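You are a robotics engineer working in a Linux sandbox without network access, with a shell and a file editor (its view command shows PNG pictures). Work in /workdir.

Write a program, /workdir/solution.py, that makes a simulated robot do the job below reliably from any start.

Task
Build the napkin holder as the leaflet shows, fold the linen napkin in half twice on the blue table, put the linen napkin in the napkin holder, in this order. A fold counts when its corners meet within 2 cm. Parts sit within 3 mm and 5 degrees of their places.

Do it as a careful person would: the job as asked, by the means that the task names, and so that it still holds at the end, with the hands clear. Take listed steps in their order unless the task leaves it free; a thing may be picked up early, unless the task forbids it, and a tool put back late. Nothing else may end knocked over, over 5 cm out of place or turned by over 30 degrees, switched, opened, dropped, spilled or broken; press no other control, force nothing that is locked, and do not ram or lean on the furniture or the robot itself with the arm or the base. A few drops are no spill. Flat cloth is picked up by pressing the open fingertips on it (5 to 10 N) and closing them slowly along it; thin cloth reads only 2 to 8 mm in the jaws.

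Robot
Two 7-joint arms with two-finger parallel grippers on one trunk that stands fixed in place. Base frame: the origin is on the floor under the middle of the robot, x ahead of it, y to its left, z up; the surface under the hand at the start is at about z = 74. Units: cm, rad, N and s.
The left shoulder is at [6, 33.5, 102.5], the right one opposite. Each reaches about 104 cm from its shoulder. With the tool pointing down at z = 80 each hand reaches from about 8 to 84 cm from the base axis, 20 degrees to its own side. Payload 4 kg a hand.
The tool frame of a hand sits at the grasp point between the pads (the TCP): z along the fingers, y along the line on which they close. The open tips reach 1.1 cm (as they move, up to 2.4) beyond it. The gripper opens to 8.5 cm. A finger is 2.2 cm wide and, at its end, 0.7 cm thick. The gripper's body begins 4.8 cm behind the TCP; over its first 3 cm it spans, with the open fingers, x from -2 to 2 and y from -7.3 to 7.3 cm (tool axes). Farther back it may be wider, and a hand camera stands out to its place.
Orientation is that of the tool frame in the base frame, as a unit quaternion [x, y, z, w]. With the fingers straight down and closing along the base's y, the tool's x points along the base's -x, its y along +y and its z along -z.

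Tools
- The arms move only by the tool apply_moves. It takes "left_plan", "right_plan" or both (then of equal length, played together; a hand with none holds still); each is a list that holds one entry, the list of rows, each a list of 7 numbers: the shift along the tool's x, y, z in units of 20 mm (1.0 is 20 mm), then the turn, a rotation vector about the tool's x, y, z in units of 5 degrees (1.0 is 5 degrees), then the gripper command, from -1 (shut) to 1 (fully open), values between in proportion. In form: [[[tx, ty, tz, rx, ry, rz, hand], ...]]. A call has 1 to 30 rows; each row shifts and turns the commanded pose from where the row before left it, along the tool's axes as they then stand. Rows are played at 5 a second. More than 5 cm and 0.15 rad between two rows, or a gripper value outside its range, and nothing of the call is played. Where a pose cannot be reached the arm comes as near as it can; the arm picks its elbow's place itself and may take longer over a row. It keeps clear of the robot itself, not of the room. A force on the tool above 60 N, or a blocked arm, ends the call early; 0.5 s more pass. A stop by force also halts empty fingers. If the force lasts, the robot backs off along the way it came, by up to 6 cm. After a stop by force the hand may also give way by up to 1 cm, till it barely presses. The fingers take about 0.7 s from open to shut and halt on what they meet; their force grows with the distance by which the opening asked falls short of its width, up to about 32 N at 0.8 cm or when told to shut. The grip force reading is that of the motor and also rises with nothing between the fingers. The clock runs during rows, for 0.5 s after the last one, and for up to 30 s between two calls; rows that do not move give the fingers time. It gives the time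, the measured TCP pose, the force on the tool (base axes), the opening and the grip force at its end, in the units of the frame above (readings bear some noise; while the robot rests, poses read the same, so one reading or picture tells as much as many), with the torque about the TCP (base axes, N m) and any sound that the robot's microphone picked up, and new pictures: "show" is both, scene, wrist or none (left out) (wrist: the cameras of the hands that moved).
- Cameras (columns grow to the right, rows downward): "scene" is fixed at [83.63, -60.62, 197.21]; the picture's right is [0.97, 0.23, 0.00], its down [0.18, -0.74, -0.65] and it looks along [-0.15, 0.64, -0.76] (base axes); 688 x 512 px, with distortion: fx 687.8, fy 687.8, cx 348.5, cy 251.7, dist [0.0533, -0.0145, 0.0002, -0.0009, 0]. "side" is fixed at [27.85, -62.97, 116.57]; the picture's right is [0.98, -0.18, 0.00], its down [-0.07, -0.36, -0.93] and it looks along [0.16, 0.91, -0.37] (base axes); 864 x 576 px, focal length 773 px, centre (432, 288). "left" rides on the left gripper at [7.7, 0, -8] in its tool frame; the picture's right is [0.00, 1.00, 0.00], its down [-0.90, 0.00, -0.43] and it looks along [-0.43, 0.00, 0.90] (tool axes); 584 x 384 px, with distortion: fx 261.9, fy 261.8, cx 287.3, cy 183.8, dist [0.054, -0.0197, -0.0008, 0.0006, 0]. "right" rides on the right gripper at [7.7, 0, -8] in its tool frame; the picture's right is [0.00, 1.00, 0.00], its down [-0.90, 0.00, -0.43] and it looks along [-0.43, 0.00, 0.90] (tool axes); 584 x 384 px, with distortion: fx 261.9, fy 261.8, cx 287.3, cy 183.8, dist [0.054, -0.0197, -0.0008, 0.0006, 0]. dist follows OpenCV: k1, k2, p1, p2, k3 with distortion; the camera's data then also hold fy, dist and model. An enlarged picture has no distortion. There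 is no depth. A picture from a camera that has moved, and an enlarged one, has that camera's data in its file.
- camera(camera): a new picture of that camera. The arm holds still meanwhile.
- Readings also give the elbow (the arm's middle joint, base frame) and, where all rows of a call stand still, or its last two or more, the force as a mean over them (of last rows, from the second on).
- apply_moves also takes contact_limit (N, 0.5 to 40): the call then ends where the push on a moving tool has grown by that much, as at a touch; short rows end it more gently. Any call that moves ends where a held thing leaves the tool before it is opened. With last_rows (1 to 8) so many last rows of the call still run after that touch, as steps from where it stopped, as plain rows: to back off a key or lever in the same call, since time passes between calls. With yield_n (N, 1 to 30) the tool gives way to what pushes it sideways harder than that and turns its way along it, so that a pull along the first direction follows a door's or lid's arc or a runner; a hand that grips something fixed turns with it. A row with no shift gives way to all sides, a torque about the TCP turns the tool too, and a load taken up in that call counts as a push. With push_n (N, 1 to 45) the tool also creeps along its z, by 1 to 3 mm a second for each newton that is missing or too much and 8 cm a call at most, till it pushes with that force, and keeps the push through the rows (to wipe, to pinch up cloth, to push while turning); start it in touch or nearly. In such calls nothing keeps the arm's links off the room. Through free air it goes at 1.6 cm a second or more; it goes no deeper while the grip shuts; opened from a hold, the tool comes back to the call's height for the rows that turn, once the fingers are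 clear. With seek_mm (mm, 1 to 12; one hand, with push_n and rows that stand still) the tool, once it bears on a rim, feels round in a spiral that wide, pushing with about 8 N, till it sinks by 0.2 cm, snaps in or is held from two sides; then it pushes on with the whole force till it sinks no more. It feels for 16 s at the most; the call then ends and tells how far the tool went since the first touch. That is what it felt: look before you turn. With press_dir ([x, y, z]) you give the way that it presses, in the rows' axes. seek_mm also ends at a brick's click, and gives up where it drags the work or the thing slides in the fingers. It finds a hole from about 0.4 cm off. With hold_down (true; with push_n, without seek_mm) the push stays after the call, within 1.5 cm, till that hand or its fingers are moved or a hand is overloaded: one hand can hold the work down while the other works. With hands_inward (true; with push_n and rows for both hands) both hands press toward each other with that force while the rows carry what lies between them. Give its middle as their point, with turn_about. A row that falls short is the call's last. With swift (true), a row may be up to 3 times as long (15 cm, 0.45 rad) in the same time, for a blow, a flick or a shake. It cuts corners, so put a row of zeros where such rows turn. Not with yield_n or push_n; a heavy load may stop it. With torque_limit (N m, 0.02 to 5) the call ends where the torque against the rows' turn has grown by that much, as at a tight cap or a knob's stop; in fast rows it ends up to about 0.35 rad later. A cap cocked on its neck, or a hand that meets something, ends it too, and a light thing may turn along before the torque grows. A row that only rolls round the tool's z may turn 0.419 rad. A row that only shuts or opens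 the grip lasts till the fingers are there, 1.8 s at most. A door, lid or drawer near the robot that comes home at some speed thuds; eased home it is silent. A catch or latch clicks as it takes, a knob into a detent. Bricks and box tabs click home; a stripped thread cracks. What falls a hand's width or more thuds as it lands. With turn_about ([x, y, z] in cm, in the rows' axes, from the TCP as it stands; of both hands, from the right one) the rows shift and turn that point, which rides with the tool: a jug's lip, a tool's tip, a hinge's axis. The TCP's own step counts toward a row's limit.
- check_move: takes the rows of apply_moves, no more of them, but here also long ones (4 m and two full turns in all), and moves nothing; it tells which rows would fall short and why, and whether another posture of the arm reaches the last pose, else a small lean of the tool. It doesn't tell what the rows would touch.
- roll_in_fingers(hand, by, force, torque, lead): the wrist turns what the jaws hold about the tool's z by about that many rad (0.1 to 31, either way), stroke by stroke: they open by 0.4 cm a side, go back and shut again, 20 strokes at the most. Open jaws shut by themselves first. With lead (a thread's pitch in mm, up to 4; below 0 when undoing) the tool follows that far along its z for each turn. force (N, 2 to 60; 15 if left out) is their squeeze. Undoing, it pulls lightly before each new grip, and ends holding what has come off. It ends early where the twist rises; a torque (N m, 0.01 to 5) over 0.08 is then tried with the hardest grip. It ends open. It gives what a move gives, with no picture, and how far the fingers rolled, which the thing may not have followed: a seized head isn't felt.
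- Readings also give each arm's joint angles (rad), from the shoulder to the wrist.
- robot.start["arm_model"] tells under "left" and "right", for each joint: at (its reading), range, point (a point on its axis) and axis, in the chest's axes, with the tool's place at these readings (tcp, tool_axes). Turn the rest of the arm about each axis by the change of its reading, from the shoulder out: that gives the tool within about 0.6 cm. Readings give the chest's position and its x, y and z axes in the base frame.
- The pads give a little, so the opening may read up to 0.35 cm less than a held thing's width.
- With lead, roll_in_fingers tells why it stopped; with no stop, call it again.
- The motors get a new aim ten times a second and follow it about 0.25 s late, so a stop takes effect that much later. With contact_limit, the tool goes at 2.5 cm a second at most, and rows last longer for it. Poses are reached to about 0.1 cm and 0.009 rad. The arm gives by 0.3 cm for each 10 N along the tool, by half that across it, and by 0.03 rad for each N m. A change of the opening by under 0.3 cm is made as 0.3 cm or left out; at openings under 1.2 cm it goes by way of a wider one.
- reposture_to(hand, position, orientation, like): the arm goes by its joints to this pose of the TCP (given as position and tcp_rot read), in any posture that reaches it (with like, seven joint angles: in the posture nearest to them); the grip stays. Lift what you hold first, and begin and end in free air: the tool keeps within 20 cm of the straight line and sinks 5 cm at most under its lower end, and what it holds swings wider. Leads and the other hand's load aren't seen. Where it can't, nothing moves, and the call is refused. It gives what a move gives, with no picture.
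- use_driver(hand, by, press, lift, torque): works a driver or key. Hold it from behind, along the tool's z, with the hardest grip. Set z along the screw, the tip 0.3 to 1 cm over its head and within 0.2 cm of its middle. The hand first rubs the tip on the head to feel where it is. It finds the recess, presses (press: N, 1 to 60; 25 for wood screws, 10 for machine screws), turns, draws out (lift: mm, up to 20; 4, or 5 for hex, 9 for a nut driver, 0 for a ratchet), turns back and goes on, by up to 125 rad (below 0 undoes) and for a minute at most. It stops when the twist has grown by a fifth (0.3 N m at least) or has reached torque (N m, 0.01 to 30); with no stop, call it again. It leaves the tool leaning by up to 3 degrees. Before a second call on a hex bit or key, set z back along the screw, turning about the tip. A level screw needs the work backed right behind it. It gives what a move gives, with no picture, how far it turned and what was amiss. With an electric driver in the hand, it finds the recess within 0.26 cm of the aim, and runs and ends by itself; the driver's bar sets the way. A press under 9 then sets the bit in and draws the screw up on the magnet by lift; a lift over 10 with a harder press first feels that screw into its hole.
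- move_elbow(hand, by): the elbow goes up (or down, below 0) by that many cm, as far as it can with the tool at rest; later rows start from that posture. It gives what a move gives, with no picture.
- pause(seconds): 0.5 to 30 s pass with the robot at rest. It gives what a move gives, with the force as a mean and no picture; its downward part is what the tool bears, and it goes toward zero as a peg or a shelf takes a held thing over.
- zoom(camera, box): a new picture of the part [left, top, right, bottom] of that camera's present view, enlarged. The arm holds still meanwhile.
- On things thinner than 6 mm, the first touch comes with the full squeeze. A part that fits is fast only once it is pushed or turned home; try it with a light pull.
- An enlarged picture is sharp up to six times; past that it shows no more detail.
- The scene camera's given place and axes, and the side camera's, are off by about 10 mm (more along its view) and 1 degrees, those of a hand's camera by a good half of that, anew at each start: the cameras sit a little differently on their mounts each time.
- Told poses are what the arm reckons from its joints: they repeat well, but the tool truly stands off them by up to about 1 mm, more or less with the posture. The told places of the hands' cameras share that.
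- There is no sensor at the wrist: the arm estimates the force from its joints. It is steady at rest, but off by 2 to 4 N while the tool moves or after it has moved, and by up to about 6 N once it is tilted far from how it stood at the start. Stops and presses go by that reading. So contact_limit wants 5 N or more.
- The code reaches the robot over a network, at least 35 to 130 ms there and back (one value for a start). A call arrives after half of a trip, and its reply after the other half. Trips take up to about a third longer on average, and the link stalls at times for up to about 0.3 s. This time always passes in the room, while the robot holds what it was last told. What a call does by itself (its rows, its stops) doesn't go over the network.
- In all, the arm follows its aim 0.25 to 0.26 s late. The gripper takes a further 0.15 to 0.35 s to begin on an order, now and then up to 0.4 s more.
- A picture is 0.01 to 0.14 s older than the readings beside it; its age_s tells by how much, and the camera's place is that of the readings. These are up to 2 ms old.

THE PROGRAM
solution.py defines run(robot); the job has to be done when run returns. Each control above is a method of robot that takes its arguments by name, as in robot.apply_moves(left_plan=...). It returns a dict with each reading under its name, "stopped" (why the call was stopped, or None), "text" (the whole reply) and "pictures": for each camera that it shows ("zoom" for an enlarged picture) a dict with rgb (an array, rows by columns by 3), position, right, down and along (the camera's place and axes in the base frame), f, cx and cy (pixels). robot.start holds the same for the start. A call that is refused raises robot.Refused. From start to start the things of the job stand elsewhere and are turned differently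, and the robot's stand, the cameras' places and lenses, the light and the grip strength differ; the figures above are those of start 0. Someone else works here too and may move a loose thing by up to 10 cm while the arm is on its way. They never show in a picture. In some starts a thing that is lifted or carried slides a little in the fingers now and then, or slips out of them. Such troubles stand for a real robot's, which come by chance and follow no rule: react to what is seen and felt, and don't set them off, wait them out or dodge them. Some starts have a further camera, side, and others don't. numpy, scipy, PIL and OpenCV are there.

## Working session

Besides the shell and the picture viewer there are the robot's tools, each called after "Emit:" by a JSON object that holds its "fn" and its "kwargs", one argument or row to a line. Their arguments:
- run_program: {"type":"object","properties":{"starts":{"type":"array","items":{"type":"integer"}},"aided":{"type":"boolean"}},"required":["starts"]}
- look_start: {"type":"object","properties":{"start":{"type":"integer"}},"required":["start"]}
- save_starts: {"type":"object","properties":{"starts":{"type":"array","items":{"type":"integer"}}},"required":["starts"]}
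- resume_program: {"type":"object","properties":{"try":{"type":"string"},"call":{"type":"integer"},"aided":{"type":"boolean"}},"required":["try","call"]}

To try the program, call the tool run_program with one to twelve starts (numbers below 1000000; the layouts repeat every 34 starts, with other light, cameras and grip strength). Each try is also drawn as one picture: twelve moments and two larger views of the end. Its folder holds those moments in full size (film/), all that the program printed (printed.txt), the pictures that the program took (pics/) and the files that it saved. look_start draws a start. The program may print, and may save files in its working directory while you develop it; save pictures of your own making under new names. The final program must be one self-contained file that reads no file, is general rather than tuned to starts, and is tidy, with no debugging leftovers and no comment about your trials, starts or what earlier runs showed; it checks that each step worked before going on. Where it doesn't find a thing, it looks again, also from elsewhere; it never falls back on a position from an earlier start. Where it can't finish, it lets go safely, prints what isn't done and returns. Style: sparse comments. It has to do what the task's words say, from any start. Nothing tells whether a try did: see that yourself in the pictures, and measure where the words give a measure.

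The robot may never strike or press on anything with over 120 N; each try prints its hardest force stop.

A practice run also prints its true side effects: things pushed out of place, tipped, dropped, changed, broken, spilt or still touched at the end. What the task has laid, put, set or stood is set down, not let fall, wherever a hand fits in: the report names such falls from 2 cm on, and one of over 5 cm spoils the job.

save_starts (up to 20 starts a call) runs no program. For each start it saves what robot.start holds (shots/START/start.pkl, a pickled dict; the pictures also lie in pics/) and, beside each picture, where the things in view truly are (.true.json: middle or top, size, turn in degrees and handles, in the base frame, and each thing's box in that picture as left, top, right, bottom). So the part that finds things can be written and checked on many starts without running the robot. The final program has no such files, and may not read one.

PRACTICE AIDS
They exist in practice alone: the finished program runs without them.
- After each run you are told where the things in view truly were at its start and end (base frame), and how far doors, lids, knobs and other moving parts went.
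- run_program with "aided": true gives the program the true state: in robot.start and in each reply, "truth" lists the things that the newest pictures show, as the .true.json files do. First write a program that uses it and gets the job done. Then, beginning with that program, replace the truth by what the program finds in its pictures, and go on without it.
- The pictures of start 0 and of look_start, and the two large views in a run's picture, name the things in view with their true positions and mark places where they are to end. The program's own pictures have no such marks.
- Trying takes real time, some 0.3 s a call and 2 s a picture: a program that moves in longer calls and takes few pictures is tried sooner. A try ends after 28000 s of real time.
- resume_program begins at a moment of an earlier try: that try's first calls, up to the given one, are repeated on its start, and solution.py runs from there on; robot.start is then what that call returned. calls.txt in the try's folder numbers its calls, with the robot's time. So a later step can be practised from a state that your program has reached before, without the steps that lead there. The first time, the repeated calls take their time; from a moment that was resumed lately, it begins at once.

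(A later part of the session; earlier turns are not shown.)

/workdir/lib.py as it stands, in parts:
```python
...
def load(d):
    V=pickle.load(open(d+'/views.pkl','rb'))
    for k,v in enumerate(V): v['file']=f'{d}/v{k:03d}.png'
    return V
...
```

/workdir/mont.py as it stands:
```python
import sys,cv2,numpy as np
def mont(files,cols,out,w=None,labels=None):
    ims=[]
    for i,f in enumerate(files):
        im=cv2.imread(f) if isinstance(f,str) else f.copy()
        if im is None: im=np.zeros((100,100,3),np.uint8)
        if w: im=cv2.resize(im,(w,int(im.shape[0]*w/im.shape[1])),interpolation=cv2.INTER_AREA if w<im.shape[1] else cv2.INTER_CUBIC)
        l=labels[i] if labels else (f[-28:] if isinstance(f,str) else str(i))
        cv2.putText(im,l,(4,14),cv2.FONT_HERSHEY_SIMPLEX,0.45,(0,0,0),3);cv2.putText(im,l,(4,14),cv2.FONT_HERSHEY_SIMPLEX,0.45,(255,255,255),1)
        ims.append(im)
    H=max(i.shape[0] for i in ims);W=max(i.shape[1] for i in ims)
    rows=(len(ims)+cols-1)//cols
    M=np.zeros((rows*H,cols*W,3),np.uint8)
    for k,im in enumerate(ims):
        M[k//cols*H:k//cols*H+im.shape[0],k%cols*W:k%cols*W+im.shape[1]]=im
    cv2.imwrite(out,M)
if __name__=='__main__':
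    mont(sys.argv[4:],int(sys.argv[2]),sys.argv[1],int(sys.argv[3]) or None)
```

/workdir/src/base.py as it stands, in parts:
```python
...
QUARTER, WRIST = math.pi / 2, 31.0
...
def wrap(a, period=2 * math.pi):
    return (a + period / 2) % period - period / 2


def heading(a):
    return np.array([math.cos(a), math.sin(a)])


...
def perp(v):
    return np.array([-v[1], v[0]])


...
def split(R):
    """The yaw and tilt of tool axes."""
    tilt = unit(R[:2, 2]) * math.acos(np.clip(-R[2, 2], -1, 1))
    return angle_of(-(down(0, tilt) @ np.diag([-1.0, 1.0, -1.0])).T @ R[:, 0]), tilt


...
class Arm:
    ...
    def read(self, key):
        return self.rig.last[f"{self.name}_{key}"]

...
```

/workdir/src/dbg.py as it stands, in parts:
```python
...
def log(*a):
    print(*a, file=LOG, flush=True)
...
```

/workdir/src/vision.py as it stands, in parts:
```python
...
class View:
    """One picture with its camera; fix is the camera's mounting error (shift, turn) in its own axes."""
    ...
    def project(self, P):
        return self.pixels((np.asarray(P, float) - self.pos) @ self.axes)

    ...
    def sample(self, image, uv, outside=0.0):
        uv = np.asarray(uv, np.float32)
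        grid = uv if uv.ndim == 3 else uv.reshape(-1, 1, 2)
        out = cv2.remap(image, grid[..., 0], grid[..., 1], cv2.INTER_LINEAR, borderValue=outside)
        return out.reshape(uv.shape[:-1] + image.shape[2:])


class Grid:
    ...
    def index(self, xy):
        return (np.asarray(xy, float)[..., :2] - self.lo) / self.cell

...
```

```bash
cd /workdir; python3 mont.py v/a.png 4 480 runs/065_start144/v0{56,58,60,62,63,64,65,68,74,76,78,80,81,82,83,93}.png; grep -E "seen|middles|pinched|got" runs/065_start144/log.txt | sed 's/  */ /g; s/hidden 0//' | cut -c1-230
```

```text
[243s c158 v36] seen area 0.310 M [46.1 72.87] a 0.45 size 21.32 24.96  K [[49.3,72.6,74.3],[56.0,71.7,74.9],[52.5,61.8,74.1],[31.3,79.6,74.2]] pairs 6.8 10.5 max 27.7 top 80.1
[258s c162 v36] pinched l [45.01 75.85 74.22] lean 0.00 F 7.7 w 0.64
[345s c209 v47] seen area 0.169 M [47.01 83.97] a -0.07 size 13.08 21.50  K [[46.0,81.2,74.1],[50.9,79.3,74.1],[52.3,77.5,74.1],[41.6,83.1,74.1]] pairs 2.3 4.8 max 12.1 top 80.7
[359s c213 v47] pinched l [43.04 81.13 74.19] lean 0.00 F 7.3 w 0.33
[388s c235 v53] got w 0.29 0.16 K [[37.0,57.8,89.4],[42.5,51.4,88.5],[42.2,44.7,103.3],[38.2,49.3,105.9]] pairs 6.6 8.5 max 19.8 top 119.2 tip [43.08 52.6 92.1 ]
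[405s c241 v54] seen area 0.385 M [56.05 49.23] a -0.67 size 29.85 22.13 hidden 52 K [[37.4,49.8,74.2],[60.0,30.0,75.3],[62.4,38.1,74.2],[53.1,52.8,76.7]] pairs 8.5 16.2 max 30.1 top 79.8
[414s c245 v54] pinched l [40.25 50.76 74.07] lean 0.00 F 7.6 w 0.16
[441s c256 v56] seen area 0.828 M [51.43 41.48] a 0.18 size 32.69 36.06  K [[62.4,62.0,74.6],[61.0,27.4,74.6],[40.6,21.1,74.1],[35.5,53.9,75.3]] pairs 21.4 28.1 max 46.3 top 76.0
[452s c260 v56] pinched r [42.65 23.32 74.13] lean 0.00 F 7.9 w 0.16 l [37.37 54.74 74.12] lean 0.00 F 8.0 w 0.2
[474s c270 v58] seen area 0.867 M [49.67 46.97] a -0.06 size 31.54 36.27  K [[35.2,66.0,74.1],[33.2,30.8,74.1],[61.4,28.7,75.1],[63.1,61.6,75.7]] pairs 28.3 28.3 max 45.6 top 76.1
[485s c274 v58] pinched r [35.9 32.94 74.21] lean 0.08 F 8.4 w 0.2 l [37.67 64.36 74.09] lean 0.00 F 7.9 w 0.2
[507s c284 v60] seen area 0.895 M [49.58 44.68] a -0.00 size 32.67 36.14  K [[62.2,62.8,75.0],[61.8,28.1,74.4],[33.8,27.2,74.1],[36.0,60.3,75.3]] pairs 26.3 28.0 max 45.5 top 76.1
[507s c284 v60] middles 5.2 2.62 [35.35 32.31] 0.895 [51.77 27.41] [51. 62.75]
[522s c288 v60] pinched r [36.25 28.69 74.13] lean 0.00 F 8.1 w 0.2 l [36.26 58.79 74.08] lean 0.00 F 6.0 w 0.2
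[546s c299 v62] seen area 0.890 M [49.44 45.41] a 0.02 size 33.03 35.81  K [[32.7,62.9,74.1],[34.3,27.3,74.2],[62.2,28.7,74.3],[65.0,60.8,74.8]] pairs 27.9 32.2 max 45.4 top 75.8
[546s c299 v62] middles 28.8 -0.02 [34.93 35.15] 0.89 [52.04 28.4 ] [50.62 63.3 ]
[557s c303 v62] pinched r [52.04 30.85 74.45] lean 0.33 F 9.1 w 0.2 l [50.83 62.29 74.08] lean 0.00 F 7.4 w 0.2
[590s c314 v65] seen area 0.510 M [49.61 35.37] a 0.01 size 36.90 18.26  F1 near [0.7 0.5 0.2] far [2.8 2.3 0.1] z [74.3 74.1 74.8 74.9]
[598s c321 v68] seen area 0.507 M [49.57 35.53] a 0.00 size 36.89 18.15  K [[67.4,43.7,74.9],[32.0,44.3,74.3],[31.3,43.8,74.1],[64.6,41.4,74.8]] pairs 0.9 3.6 max 36.1 top 75.5
[614s c325 v68] pinched l [39.8 41.6 74.14] lean 0.00 F 7.9 w 0.88
[649s c343 v73] got w 0.16 0.2 K [[39.4,55.0,101.7],[37.7,48.2,121.5],[40.2,48.4,93.5],[43.9,58.3,87.0]] pairs 10.6 12.4 max 36.5 top 126.4 tip [40.4 50.32 96.24]
[666s c349 v74] seen area 0.740 M [51.47 49.45] a -0.23 size 33.78 31.84 hidden 60 K [[39.8,64.4,74.2],[60.1,52.9,74.2],[61.7,29.2,76.0],[33.4,40.4,76.0]] pairs 23.3 23.8 max 41.5 top 78.8
[676s c353 v74] pinched l [34.89 42.04 74.1 ] lean 0.00 F 6.4 w 0.2
[702s c364 v76] seen area 0.822 M [50.69 47.37] a 0.00 size 30.39 36.51  K [[36.0,65.7,74.1],[36.3,30.1,74.2],[60.8,29.5,74.3],[62.0,62.4,75.5]] pairs 24.5 26.2 max 43.9 top 77.0
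[712s c368 v76] pinched r [38.89 32.74 74.25] lean 0.12 F 8.0 w 0.16 l [38.58 64.16 74.09] lean 0.00 F 7.4 w 0.2
[735s c378 v78] seen area 0.902 M [48.37 46.2 ] a -0.04 size 32.95 35.80  K [[63.2,63.0,76.2],[60.7,28.3,74.4],[31.5,29.1,74.1],[35.1,62.7,74.7]] pairs 28.1 29.2 max 46.5 top 76.3
[735s c378 v78] middles 30.8 2.1 [35.38 34.77] 0.902 [49.25 28.7 ] [52.33 63.95]
[745s c382 v78] pinched r [34.09 30.84 74.14] lean 0.02 F 8.6 w 0.2 l [36.71 62.37 74.12] lean 0.00 F 6.7 w 0.2
[766s c392 v80] seen area 0.871 M [50.73 47.36] a -0.05 size 31.40 36.39  K [[36.3,66.2,74.1],[34.3,30.8,74.1],[62.0,29.3,74.5],[64.5,62.6,75.1]] pairs 27.7 28.4 max 45.0 top 75.7
[766s c392 v80] middles 30.0 -0.23 [35.59 35.08] 0.871 [52.25 29.76] [54.11 65.3 ]
[777s c396 v80] pinched r [52.42 32.12 74.44] lean 0.35 F 9.5 w 0.2 l [54.22 64.34 74.07] lean 0.00 F 8.3 w 0.2
[806s c407 v83] seen area 0.509 M [49.88 35.25] a 0.02 size 36.99 18.19  F1 near [0.6 0.8 0. ] far [2.1 1.6 0.1] z [74.1 74.1 74.5 74.6]
[814s c414 v86] seen area 0.508 M [49.93 35.18] a 0.01 size 36.72 18.26  K [[67.7,44.1,74.6],[32.2,43.9,74.1],[31.6,43.1,74.1],[65.6,42.5,74.5]] pairs 1.0 2.6 max 36.1 top 75.6
[826s c418 v86] pinched l [34.84 34.88 74.13] lean 0.00 F 8.4 w 0.16
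[870s c439 v92] got w 0.16 0.16 K [[41.1,50.3,92.5],[45.8,50.8,121.0],[41.8,59.3,102.7],[38.8,56.4,88.2]] pairs 7.8 13.6 max 34.0 top 126.2 tip [36.06 53.72 91.17]
[888s c445 v93] seen area 0.458 M [56.35 47.96] a 0.22 size 25.63 34.79 hidden 69 K [[45.0,39.3,74.2],[60.7,64.4,74.1],[41.3,56.7,74.4],[61.2,30.9,74.1]] pairs 17.8 18.2 max 33.5 top 79.6
[902s c449 v93] pinched l [44.59 56.84 74.08] lean 0.00 F 6.5 w 0.2
```

View /workdir/v/a.png

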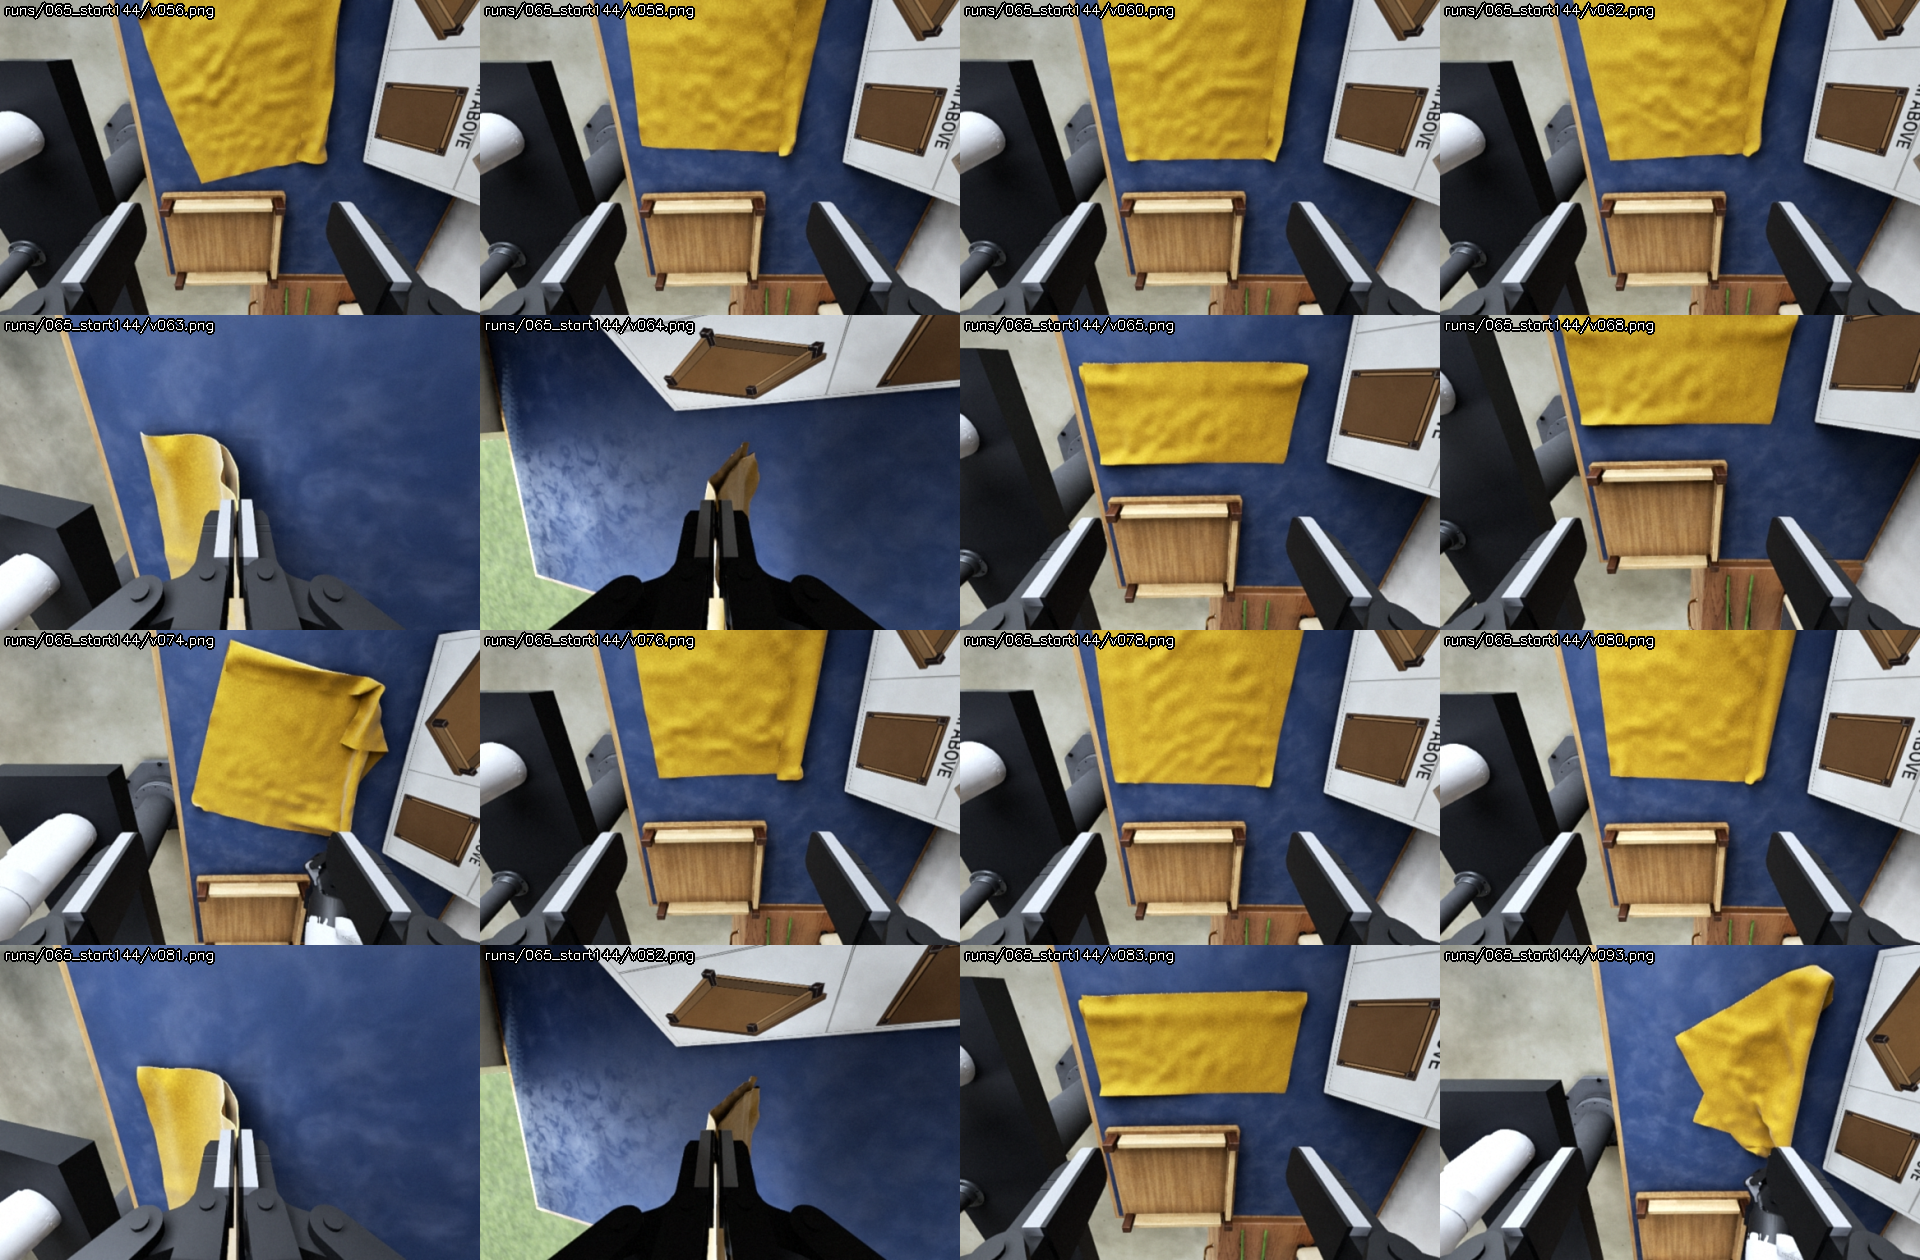

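```bash
cd /workdir; cat > t30.py <<'E'
import glob,re,pickle,numpy as np
rows=[]
for d in sorted(glob.glob('runs/05[5-9]_*')+glob.glob('runs/06[0-5]_*')):
    try: L=open(d+'/log.txt').read().split('\n')
    except: continue
    for i,l in enumerate(L):
        if '] hung' in l:
            m=next((x for x in L[i+1:i+6] if 'seen area' in x and 'F1' in x),None)
            if not m: continue
            v=int(re.search(r' v(\d+)\]',m)[1]); size=re.search(r'size (\S+) (\S+)',m); ne,fa=[np.array(x.split(),float) for x in re.search(r'near \[(.*?)\] far \[(.*?)\]',m).groups()]
            rows.append((d,v,float(size[1]),float(size[2]),ne,fa))
pickle.dump(rows,open('f1.pkl','wb'))
for d,v,l,w,ne,fa in sorted(rows,key=lambda r:-max(np.linalg.norm(r[4]),np.linalg.norm(r[5]))):
    ok=34.9<l<36.7 and 17.45<w<18.95
    e=max(np.linalg.norm(ne),np.linalg.norm(fa))
    if e>1.0 or not ok: print(d[5:],v,l,w,'OK ' if ok else 'rej',round(e,1),ne,fa)
print(len(rows))
E
python3 t30.py
```

```text
065_start144 65 36.9 18.26 rej 3.6 [0.7 0.5 0.2] [2.8 2.3 0.1]
061_start133 47 36.11 18.16 OK  3.0 [0.1 0.1 0. ] [-1.3 -0.3  2.7]
062_start133 66 36.34 18.64 OK  2.8 [-0.7  0.3  0. ] [-1.4  2.4  0. ]
065_start144 83 36.99 18.19 rej 2.6 [0.6 0.8 0. ] [2.1 1.6 0.1]
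060_start105 56 36.44 18.45 OK  2.2 [ 0.3 -0.4  2.1] [-0.4  0.7  0.5]
061_start129 70 36.74 18.44 rej 1.8 [-1.  -1.5  0.4] [-0.9  0.2  0.2]
060_start107 42 36.3 18.68 OK  1.8 [-0.2  0.6  0. ] [-1.  -0.1  1.5]
062_start113 85 36.8 18.56 rej 1.4 [0.9 0.7 0.5] [1.4 0.1 0.3]
062_start113 72 36.74 18.6 rej 1.3 [ 1.   0.9 -0.1] [ 1.  -0.1  0. ]
061_start113 61 36.49 18.5 OK  1.3 [1.3 0.2 0.1] [0.7 0.1 0. ]
065_start111 55 36.66 18.39 OK  1.3 [0.7 1.1 0.2] [0.2 0.1 0.2]
061_start109 91 36.15 18.54 OK  1.3 [1.1 0.6 0. ] [0.8 0.2 0. ]
061_start102 64 36.81 18.7 rej 1.2 [0.7 0.9 0. ] [1.2 0.1 0.1]
060_start133 63 36.75 18.3 rej 1.1 [1.1 0.2 0.2] [ 0.9 -0.4  0. ]
062_start141 55 36.47 18.39 OK  1.1 [0.8 0.5 0.1] [1.1 0.2 0. ]
061_start133 64 36.48 18.22 OK  1.0 [0.5 0.9 0. ] [ 0.1 -0.1  0. ]
060_start116 83 36.54 18.14 OK  1.0 [-0.4  0.   0.3] [-0.8  0.4  0.5]
065_start137 72 36.83 18.5 rej 1.0 [0.9 0.4 0. ] [0.9 0.  0. ]
061_start126 68 36.74 18.58 rej 0.9 [0.7 0.5 0. ] [ 0.6 -0.2  0.7]
48
```

```bash
cd /workdir; cat lib.py | head -30; cat > t31.py <<'E'
import pickle,numpy as np,cv2,sys
exec(''.join(open(f'src/{n}.py').read() for n in 'base vision parts stray build cloth fold'.split()))
from mont import mont
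rows=pickle.load(open('f1.pkl','rb'))
rows=sorted(rows,key=lambda r:-max(np.linalg.norm(r[4]),np.linalg.norm(r[5])))
ims=[];labs=[];data=[]
for d,v,l,w,ne,fa in rows:
    try: V=pickle.load(open(d+'/views.pkl','rb'))[v]
    except Exception as e: continue
    pic=dict(V['pic']); pic['rgb']=cv2.imread(f'{d}/v{v:03d}.png')
    if pic['rgb'] is None: continue
    pic['rgb']=pic['rgb'][...,::-1]
    view=View(pic,V['fix'],V['opening'],V['cast']); P=V['outline']
    c,_,deg=cv2.minAreaRect(P.astype(np.float32)); a=wrap(math.radians(deg),QUARTER); n=heading(a)
    u,t=np.meshgrid(np.arange(-20,20,0.1),np.arange(11,-11,-0.1)); xy=np.array(c)+u[...,None]*n+t[...,None]*perp(n)
    uv=view.project(np.dstack([xy,np.full(u.shape,74.2)])); im=view.sample(view.rgb.astype(np.float32),uv).astype(np.uint8)
    e=max(np.linalg.norm(ne),np.linalg.norm(fa))
    ims.append(np.ascontiguousarray(im[...,::-1]));labs.append(f'{d[5:]} {v} e{e:.1f} L{l}'); data.append((labs[-1],e,im))
pickle.dump(data,open('f1im.pkl','wb'))
mont(ims[:30],5,'v/a.png',None,labs[:30]); print(len(ims))
E
python3 t31.py
```

```text
exec(open('src/base.py').read()+open('src/vision.py').read()+open('src/parts.py').read())
import pickle,glob,sys,os
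from mont import mont
np.set_printoptions(precision=2,suppress=True,linewidth=200)
def load(d):
    V=pickle.load(open(d+'/views.pkl','rb'))
    for k,v in enumerate(V): v['file']=f'{d}/v{k:03d}.png'
    return V
def view(v,fix=None):
    pic=dict(v['pic']); pic['rgb']=cv2.imread(v['file'])[...,::-1].copy()
    return View(pic,v['fix'] if fix is None else fix,v['opening'])
def draw(im,vw,box,col=(0,255,0)):
    for u in vw.project(box.points(box.outline(vw)[:,0])): cv2.circle(im,tuple(np.round(np.clip(u,-1e3,2e3)*16).astype(int)),20,col,-1,shift=4)Traceback (most recent call last):
  File "/workdir/t31.py", line 13, in <module>
    view=View(pic,V['fix'],V['opening'],V['cast']); P=V['outline']
                                        ~^^^^^^^^
KeyError: 'cast'
```

View /workdir/v/a.png

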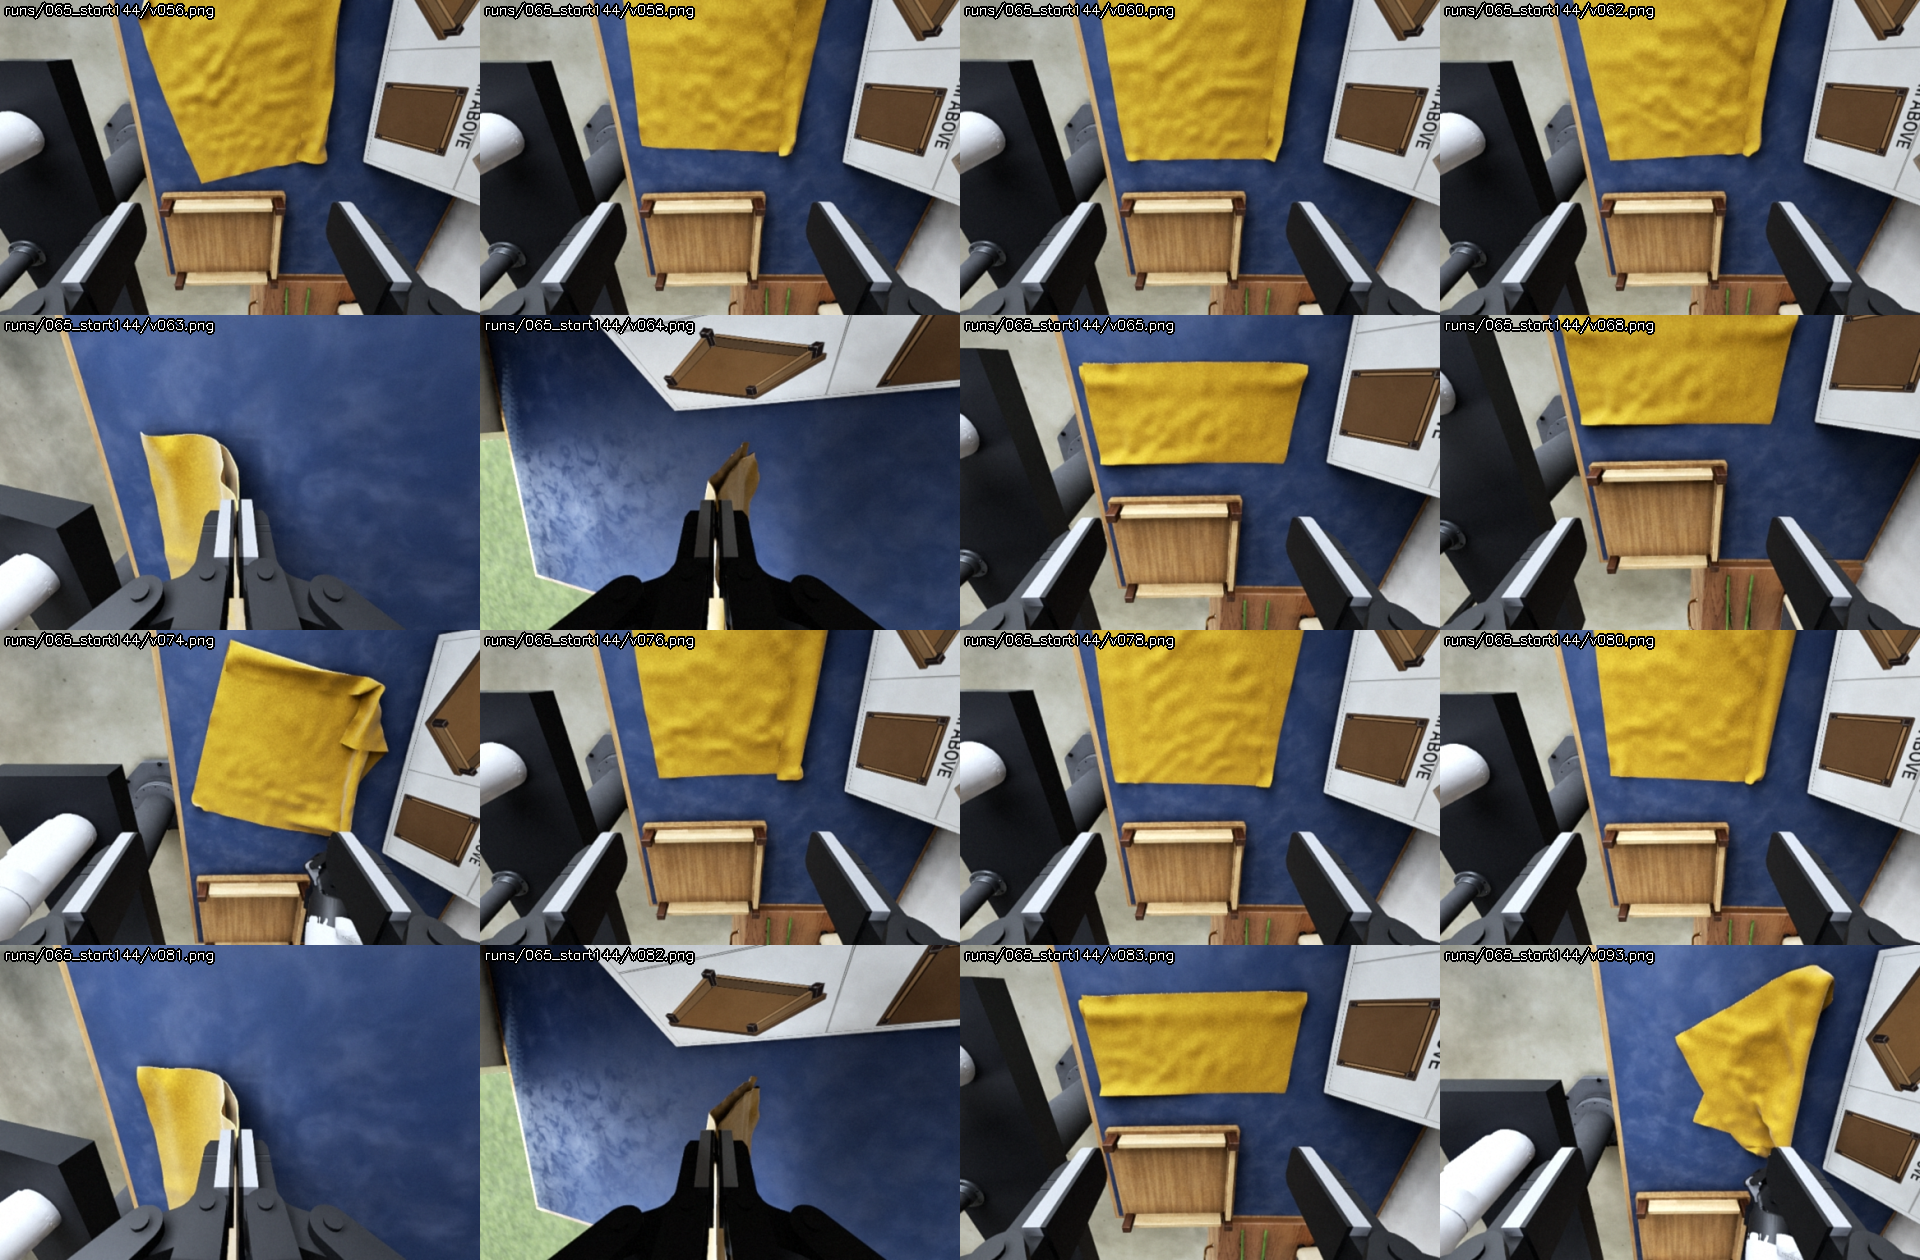

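```bash
cd /workdir; sed -i "s/V\['cast'\])/V.get('cast') or 0)/" t31.py; python3 t31.py
```

```text
48
```

View /workdir/v/a.png

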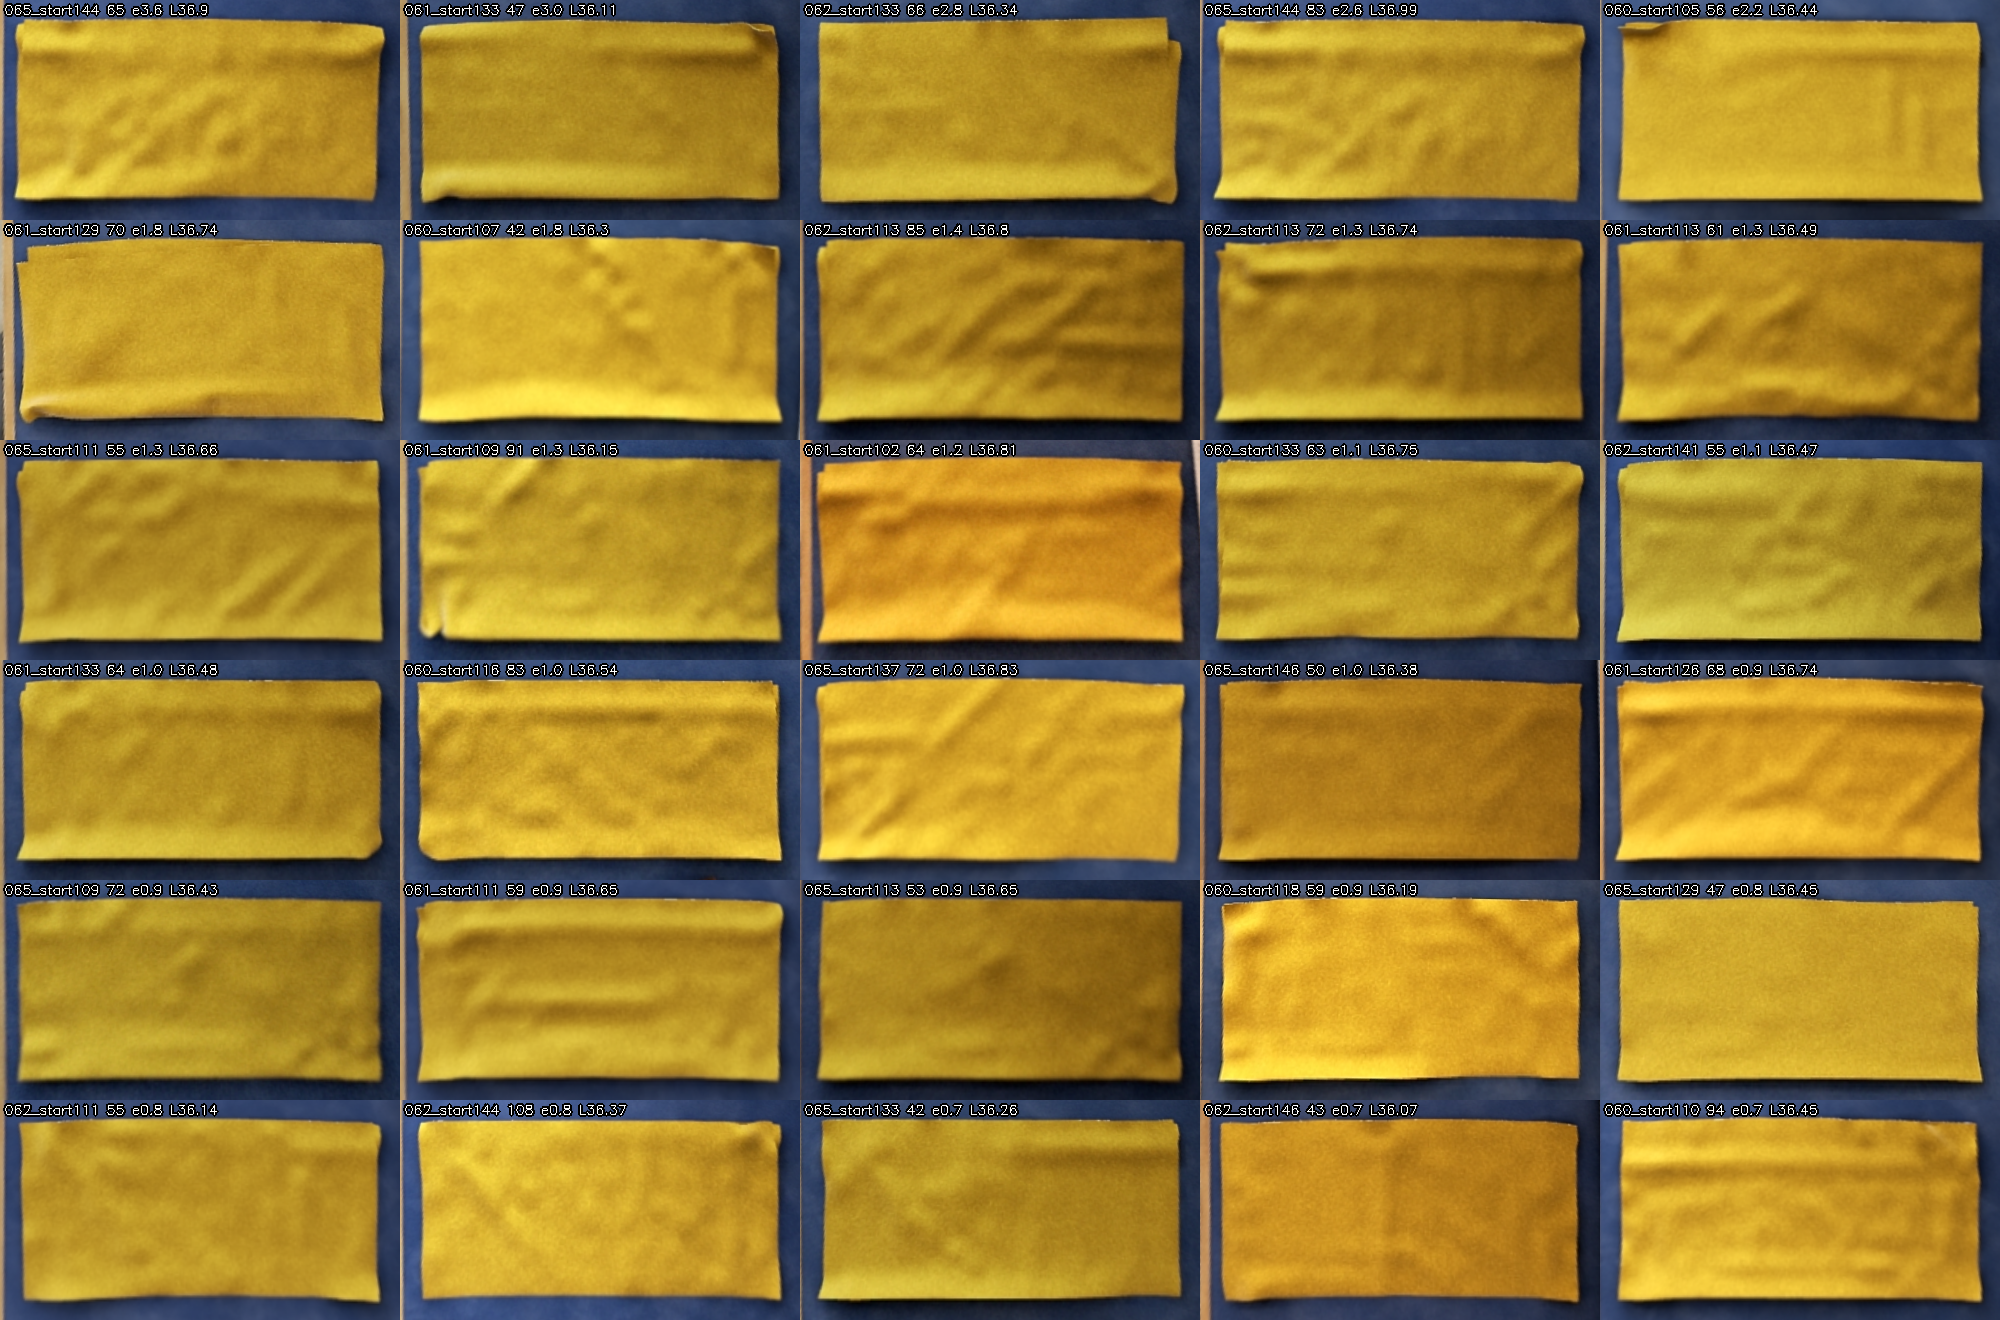

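```bash
cd /workdir; for x in "060 105" "060 107" "061 133" "062 133"; do set -- $x; echo == $x; grep -E "combed|hung|F1|F2|mishap|took" runs/$1_start$2/log.txt | sed 's/  */ /g; s/hidden 0//; s/tips.*K/K/; s/area.*size//' | cut -c1-150 | head -14; done; python3 - <<'E'
import glob,re,numpy as np
for d in sorted(glob.glob('/workdir/runs/06[0-5]_*')):
    for l in open(d+'/log.txt'):
        if 'seen' in l and 'F1' in l and '0.5' in l.split('M')[0]:
            z=np.array(re.search(r' z \[(.*?)\]',l)[1].split(),float)
            if z.max()>74.35: print(d[-13:],l[l.index('F1'):].strip())
E
```

```text
== 060 105
[569s c308 v54] combed w 0.21 0.21 F1 near [0.5 0. 1.8] far [-0.2 -0.5 0.7] z [76. 74.2 74.1 74.8]
[576s c310 v55] hung w 0.21 0.21 F1 near [0.2 4. 0.6] far [-0.4 1.4 -0.4] z [80.4 79.8 80.4 80. ]
[590s c315 v56] seen  36.44 18.45  F1 near [ 0.3 -0.4 2.1] far [-0.4 0.7 0.5] z [76.2 74.1 74.1 74.6]
[604s c322 v57] seen  32.08 18.18 hidden 91 F1 near [-0.7 -0.4 3.8] far [-0.3 0.7 0.5] z [76. 72.2 74.1 74.6]
[621s c327 v58] took w 0.21 0.21 K [[32.3,40.4,75.7],[31.6,40.4,75.7],[66.4,40.1,74.1],[66.1,40.8,74.6]] top 76.3
[629s c330 v59] took w 0.21 0.21 K [[64.9,40.1,76.0],[66.2,39.9,75.9],[66.6,40.3,74.1],[66.2,41.0,74.3]] top 77.4
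[636s c334 v60] took w 0.21 3.2 K [[64.9,40.1,76.0],[66.2,40.0,76.0],[66.6,40.3,74.1],[66.2,41.0,74.4]] top 76.0
[646s c338 v61] seen  18.10 18.46  F2 max 1.3 x [-0.5 0.1 0.4 0. ] y [ 0. -0.3 -0.2 0.4] z [74.5 75.4 74.1 74.6] top 75.4
[669s c349 v63] seen  11.86 18.03 hidden 92 F2 max 1.1 x [-0.5 0. 0.4 0. ] y [ 0.1 -0.2 -0.2 0.5] z [74.4 75.1 74.1 74.4] top 75.1
[686s c354 v64] took w 0.36 0.36 K [[45.9,40.6,74.4],[46.3,40.4,75.1],[46.7,40.3,74.1],[46.4,41.0,74.4]] top 76.8
[690s c356 v65] took w 0.36 0.31 K [[37.0,40.3,82.1],[38.9,40.3,82.3],[35.4,40.5,82.0],[36.4,40.8,81.6]] top 99.4
[698s c359 v66] took w 0.36 0.29 K [[47.5,15.8,75.9],[47.7,15.9,75.9],[47.3,15.7,77.0],[47.1,16.0,75.9]] top 81.0
[712s c365 v67] stowed  18.22 17.97 off [-0.13 0.85] out 9.8 F2 max 1.1 x [ 0.1 0.3 -0.1 -0.2] y [-0. 0.1 -0.1 0.2] z [75.9 75.9 76.9 75.9] top 77.1
== 060 107
[406s c226 v40] combed w 0.22 0.22 F1 near [-0.6 0. 0. ] far [ 0.5 -1. 1.5] z [74.1 74.1 74.1 75.6]
[413s c228 v41] hung w 0.22 0.22 F1 near [-0.5 2.3 -0.3] far [-1.3 1.9 0.2] z [79.6 79.9 79.8 80. ]
[427s c233 v42] seen  36.30 18.68  F1 near [-0.2 0.6 0. ] far [-1. -0.1 1.5] z [74.1 74.1 74.1 75.6]
[442s c240 v43] seen  32.05 18.59 hidden 94 F1 near [-0.6 0.6 0.3] far [-0.9 -0.1 1.5] z [71.6 71.3 74.1 75.6]
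[459s c245 v44] took w 0.22 0.22 K [[30.9,42.8,75.9],[30.9,42.2,75.6],[65.9,43.4,74.1],[65.0,43.3,75.6]] top 76.0
[467s c248 v45] took w 0.22 0.22 K [[65.0,42.9,76.0],[65.5,42.4,75.7],[66.0,43.5,74.1],[65.4,43.7,74.4]] top 77.0
[474s c252 v46] took w 0.22 3.2 K [[65.0,42.9,76.0],[65.5,42.4,75.7],[66.0,43.5,74.1],[65.4,43.7,74.4]] top 77.0
[485s c256 v47] seen  18.04 18.53  F2 max 1.1 x [-0.3 -0.1 0.6 -0. ] y [ 0.1 -0.3 0. 0.1] z [74.7 74.8 74.1 74.7] top 77.0
[507s c267 v49] seen  11.85 18.19 hidden 92 F2 max 1.1 x [-0.2 -0.2 0.6 -0. ] y [ 0.1 -0.2 0. 0.1] z [74.7 74.8 74.1 74.7] top 75.0
[525s c272 v50] took w 0.4 0.29 K [[45.6,43.8,74.7],[45.7,43.4,74.8],[46.4,43.7,74.1],[45.9,43.8,74.6]] top 77.0
[528s c274 v51] took w 0.36 0.29 K [[37.8,42.7,82.5],[38.4,42.2,82.7],[35.9,43.6,82.2],[37.9,43.1,82.4]] top 99.7
[537s c277 v52] took w 0.4 0.29 K [[47.9,15.0,75.9],[48.5,14.6,75.9],[45.8,16.3,76.1],[45.7,16.0,75.9]] top 80.6
[552s c283 v53] stowed  18.04 18.71 off [-0.79 -0.22] out 10.4 F2 max 3.3 x [ 0.9 1.5 -1.2 -1.3] y [-0.5 -1. 0.8 0.6] z [75.9 75.9 76.1 75.9] top 78.5
== 061 133
[455s c249 v45] combed w 0.2 0.2 F1 near [ 0.7 -0.3 0. ] far [-0.1 -1.4 1.9] z [74.1 74.1 74.1 76. ]
[463s c251 v46] hung w 0.2 0.16 F1 near [0.3 0.3 0.3] far [-1.4 4. -0.1] z [79.8 79.5 80.4 80.3]
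[479s c256 v47] seen  36.11 18.16  F1 near [0.1 0.1 0. ] far [-1.3 -0.3 2.7] z [74.1 74.1 74.1 76.8]
[494s c263 v48] seen  32.00 18.04 hidden 91 F1 near [0.1 0.1 0.2] far [-1.5 -0.2 2.7] z [72.6 72.4 74.1 76.8]
[504s c265 v48] mishap the hands did not get under the napkin's end w 7.52 6.52
[675s c339 v62] combed w 0.2 0.2 F1 near [-0.3 0.1 0.2] far [ 0.3 -0.3 0.1] z [74.3 74.1 74.1 74.2]
[681s c341 v63] hung w 0.2 0.2 F1 near [0.2 2.5 0.2] far [-0.1 0.6 0.7] z [80.1 79.9 79.7 80.4]
[697s c346 v64] seen  36.48 18.22  F1 near [0.5 0.9 0. ] far [ 0.1 -0.1 0. ] z [74.1 74.1 74.1 74.1]
[712s c353 v65] seen  31.86 18.15 hidden 92 F1 near [-0.4 0.9 1.4] far [ 0.1 -0.2 0. ] z [73.4 72. 74.1 74.1]
[731s c358 v66] took w 0.2 0.0 K [[22.0,51.2,76.1],[21.5,50.1,75.6],[56.3,51.1,74.1],[56.4,50.9,74.1]] top 76.1
[757s c368 v67] seen  31.75 18.45 hidden 92 F1 near [0. 0.9 0.7] far [ 0.2 -0.2 0. ] z [73.1 72.4 74.1 74.1]
[767s c370 v67] mishap the hands did not get under the napkin's end w 7.52 6.55
== 062 133
[535s c299 v60] mishap the napkin was not carried as planned w 0.2 0.0
[569s c316 v64] combed w 0.2 0.2 F1 near [ 0. -1.2 0. ] far [-2.5 -2. 0. ] z [74.1 74.1 74.1 74.1]
[578s c318 v65] hung w 0.16 0.2 F1 near [-1. 0.8 0.4] far [ 0.1 2.6 -2.8] z [80.1 79.7 81.2 78.4]
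[591s c323 v66] seen  36.34 18.64  F1 near [-0.7 0.3 0. ] far [-1.4 2.4 0. ] z [74.1 74.1 74.1 74.1]
[606s c330 v67] seen  31.40 18.60 hidden 91 F1 near [-0.3 0.2 -0.5] far [-1.3 2.4 0. ] z [71.5 72. 74.1 74.1]
[640s c343 v68] seen  31.45 18.75 hidden 92 F1 near [-0.3 0.2 -0.3] far [-1.3 2.4 0. ] z [71.6 71.9 74.1 74.1]
[674s c356 v69] seen  31.20 18.60 hidden 91 F1 near [-0.1 0.3 -0.3] far [-1.3 2.4 0. ] z [71.3 71.6 74.1 74.1]
[696s c363 v70] took w 0.2 0.0 K [[20.8,50.4,75.9],[21.2,50.1,75.7],[56.1,49.0,74.1],[54.8,51.4,74.1]] top 76.0
[721s c373 v71] seen  31.20 18.75 hidden 91 F1 near [-0.2 0.1 -0.4] far [-1.3 2.4 0. ] z [71.5 71.9 74.1 74.1]
[742s c380 v72] took w 0.2 0.0 K [[20.6,50.2,75.9],[21.2,50.0,75.8],[56.1,49.0,74.1],[54.8,51.4,74.1]] top 76.0
[768s c390 v73] seen  31.15 18.60 hidden 90 F1 near [-0.9 0.5 -0.7] far [-1.3 2.4 0. ] z [72.9 73.6 74.1 74.1]
[790s c397 v74] took w 0.2 0.0 K [[20.5,49.7,75.9],[21.3,49.7,75.8],[56.0,49.0,74.1],[54.7,51.4,74.1]] top 76.2
[814s c407 v75] seen  31.05 18.74 hidden 90 F1 near [-0.7 0.6 -0.7] far [-1.3 2.4 0. ] z [73. 73.7 74.1 74.1]
[835s c414 v76] took w 0.2 0.0 K [[20.5,49.6,75.8],[21.2,49.7,75.8],[56.0,49.0,74.1],[54.7,51.4,74.1]] top 75.9
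/060_start105 F1 near [ 0.3 -0.4  2.1] far [-0.4  0.7  0.5] z [76.2 74.1 74.1 74.6]
/060_start107 F1 near [-0.2  0.6  0. ] far [-1.  -0.1  1.5] z [74.1 74.1 74.1 75.6]
/060_start110 F1 near [0.2 0.3 0.4] far [-0.4  0.   0.6] z [74.5 74.1 74.1 74.7]
/060_start112 F1 near [0.5 0.2 0. ] far [ 0.7 -0.1  0. ] z [74.7 74.7 74.1 74.1]
/060_start116 F1 near [-0.4  0.   0.3] far [-0.8  0.4  0.5] z [74.4 74.1 74.1 74.6]
/060_start118 F1 near [0.6 0.3 0.6] far [-0.2 -0.2  0.1] z [74.7 74.1 74.1 74.2]
/060_start121 F1 near [0.1 0.1 0.4] far [-0.5  0.   0.1] z [74.5 74.1 74.1 74.2]
/060_start125 F1 near [ 0.1 -0.1  0.7] far [-0.3  0.3  0. ] z [74.8 74.1 74.1 74.1]
/061_start104 F1 near [0.1 0.4 0.1] far [0.1 0.2 0.3] z [75.1 75.  74.1 74.4]
/061_start111 F1 near [0.8 0.4 0. ] far [ 0.9 -0.2  0. ] z [74.4 74.4 74.1 74.1]
/061_start116 F1 near [-0.3 -0.1  0.1] far [-0.3  0.5  0.3] z [74.8 74.7 74.1 74.4]
/061_start120 F1 near [-0.2  0.1  0. ] far [-0.3  0.4  0.3] z [74.1 74.1 74.1 74.4]
/061_start126 F1 near [0.7 0.5 0. ] far [ 0.6 -0.2  0.7] z [74.4 74.4 74.3 75. ]
/061_start129 F1 near [-1.  -1.5  0.4] far [-0.9  0.2  0.2] z [74.6 74.2 74.2 74.4]
/061_start133 F1 near [0.1 0.1 0. ] far [-1.3 -0.3  2.7] z [74.1 74.1 74.1 76.8]
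/062_start113 F1 near [ 1.   0.9 -0.1] far [ 1.  -0.1  0. ] z [74.4 74.5 74.1 74.1]
/062_start113 F1 near [0.9 0.7 0.5] far [1.4 0.1 0.3] z [74.6 74.1 74.1 74.4]
/062_start146 F1 near [-0.1 -0.1  0. ] far [-0.2  0.   0.7] z [74.1 74.1 74.1 74.8]
/065_start106 F1 near [0.3 0.2 0. ] far [ 0.  -0.3  0. ] z [74.5 74.5 74.1 74.1]
/065_start109 F1 near [0.9 0.2 0.1] far [0.8 0.1 0. ] z [74.7 74.6 74.1 74.1]
/065_start133 F1 near [-0.2  0.6  0.4] far [-0.5  0.5  0.2] z [74.5 74.1 74.1 74.3]
/065_start141 F1 near [0.  0.3 0.4] far [-0.1  0.2  0.6] z [74.8 74.4 74.1 74.7]
/065_start144 F1 near [0.7 0.5 0.2] far [2.8 2.3 0.1] z [74.3 74.1 74.8 74.9]
/065_start144 F1 near [0.6 0.8 0. ] far [2.1 1.6 0.1] z [74.1 74.1 74.5 74.6]
/065_start146 F1 near [0.9 0.2 0.3] far [0.5 0.  0.3] z [74.4 74.1 74.1 74.4]
```

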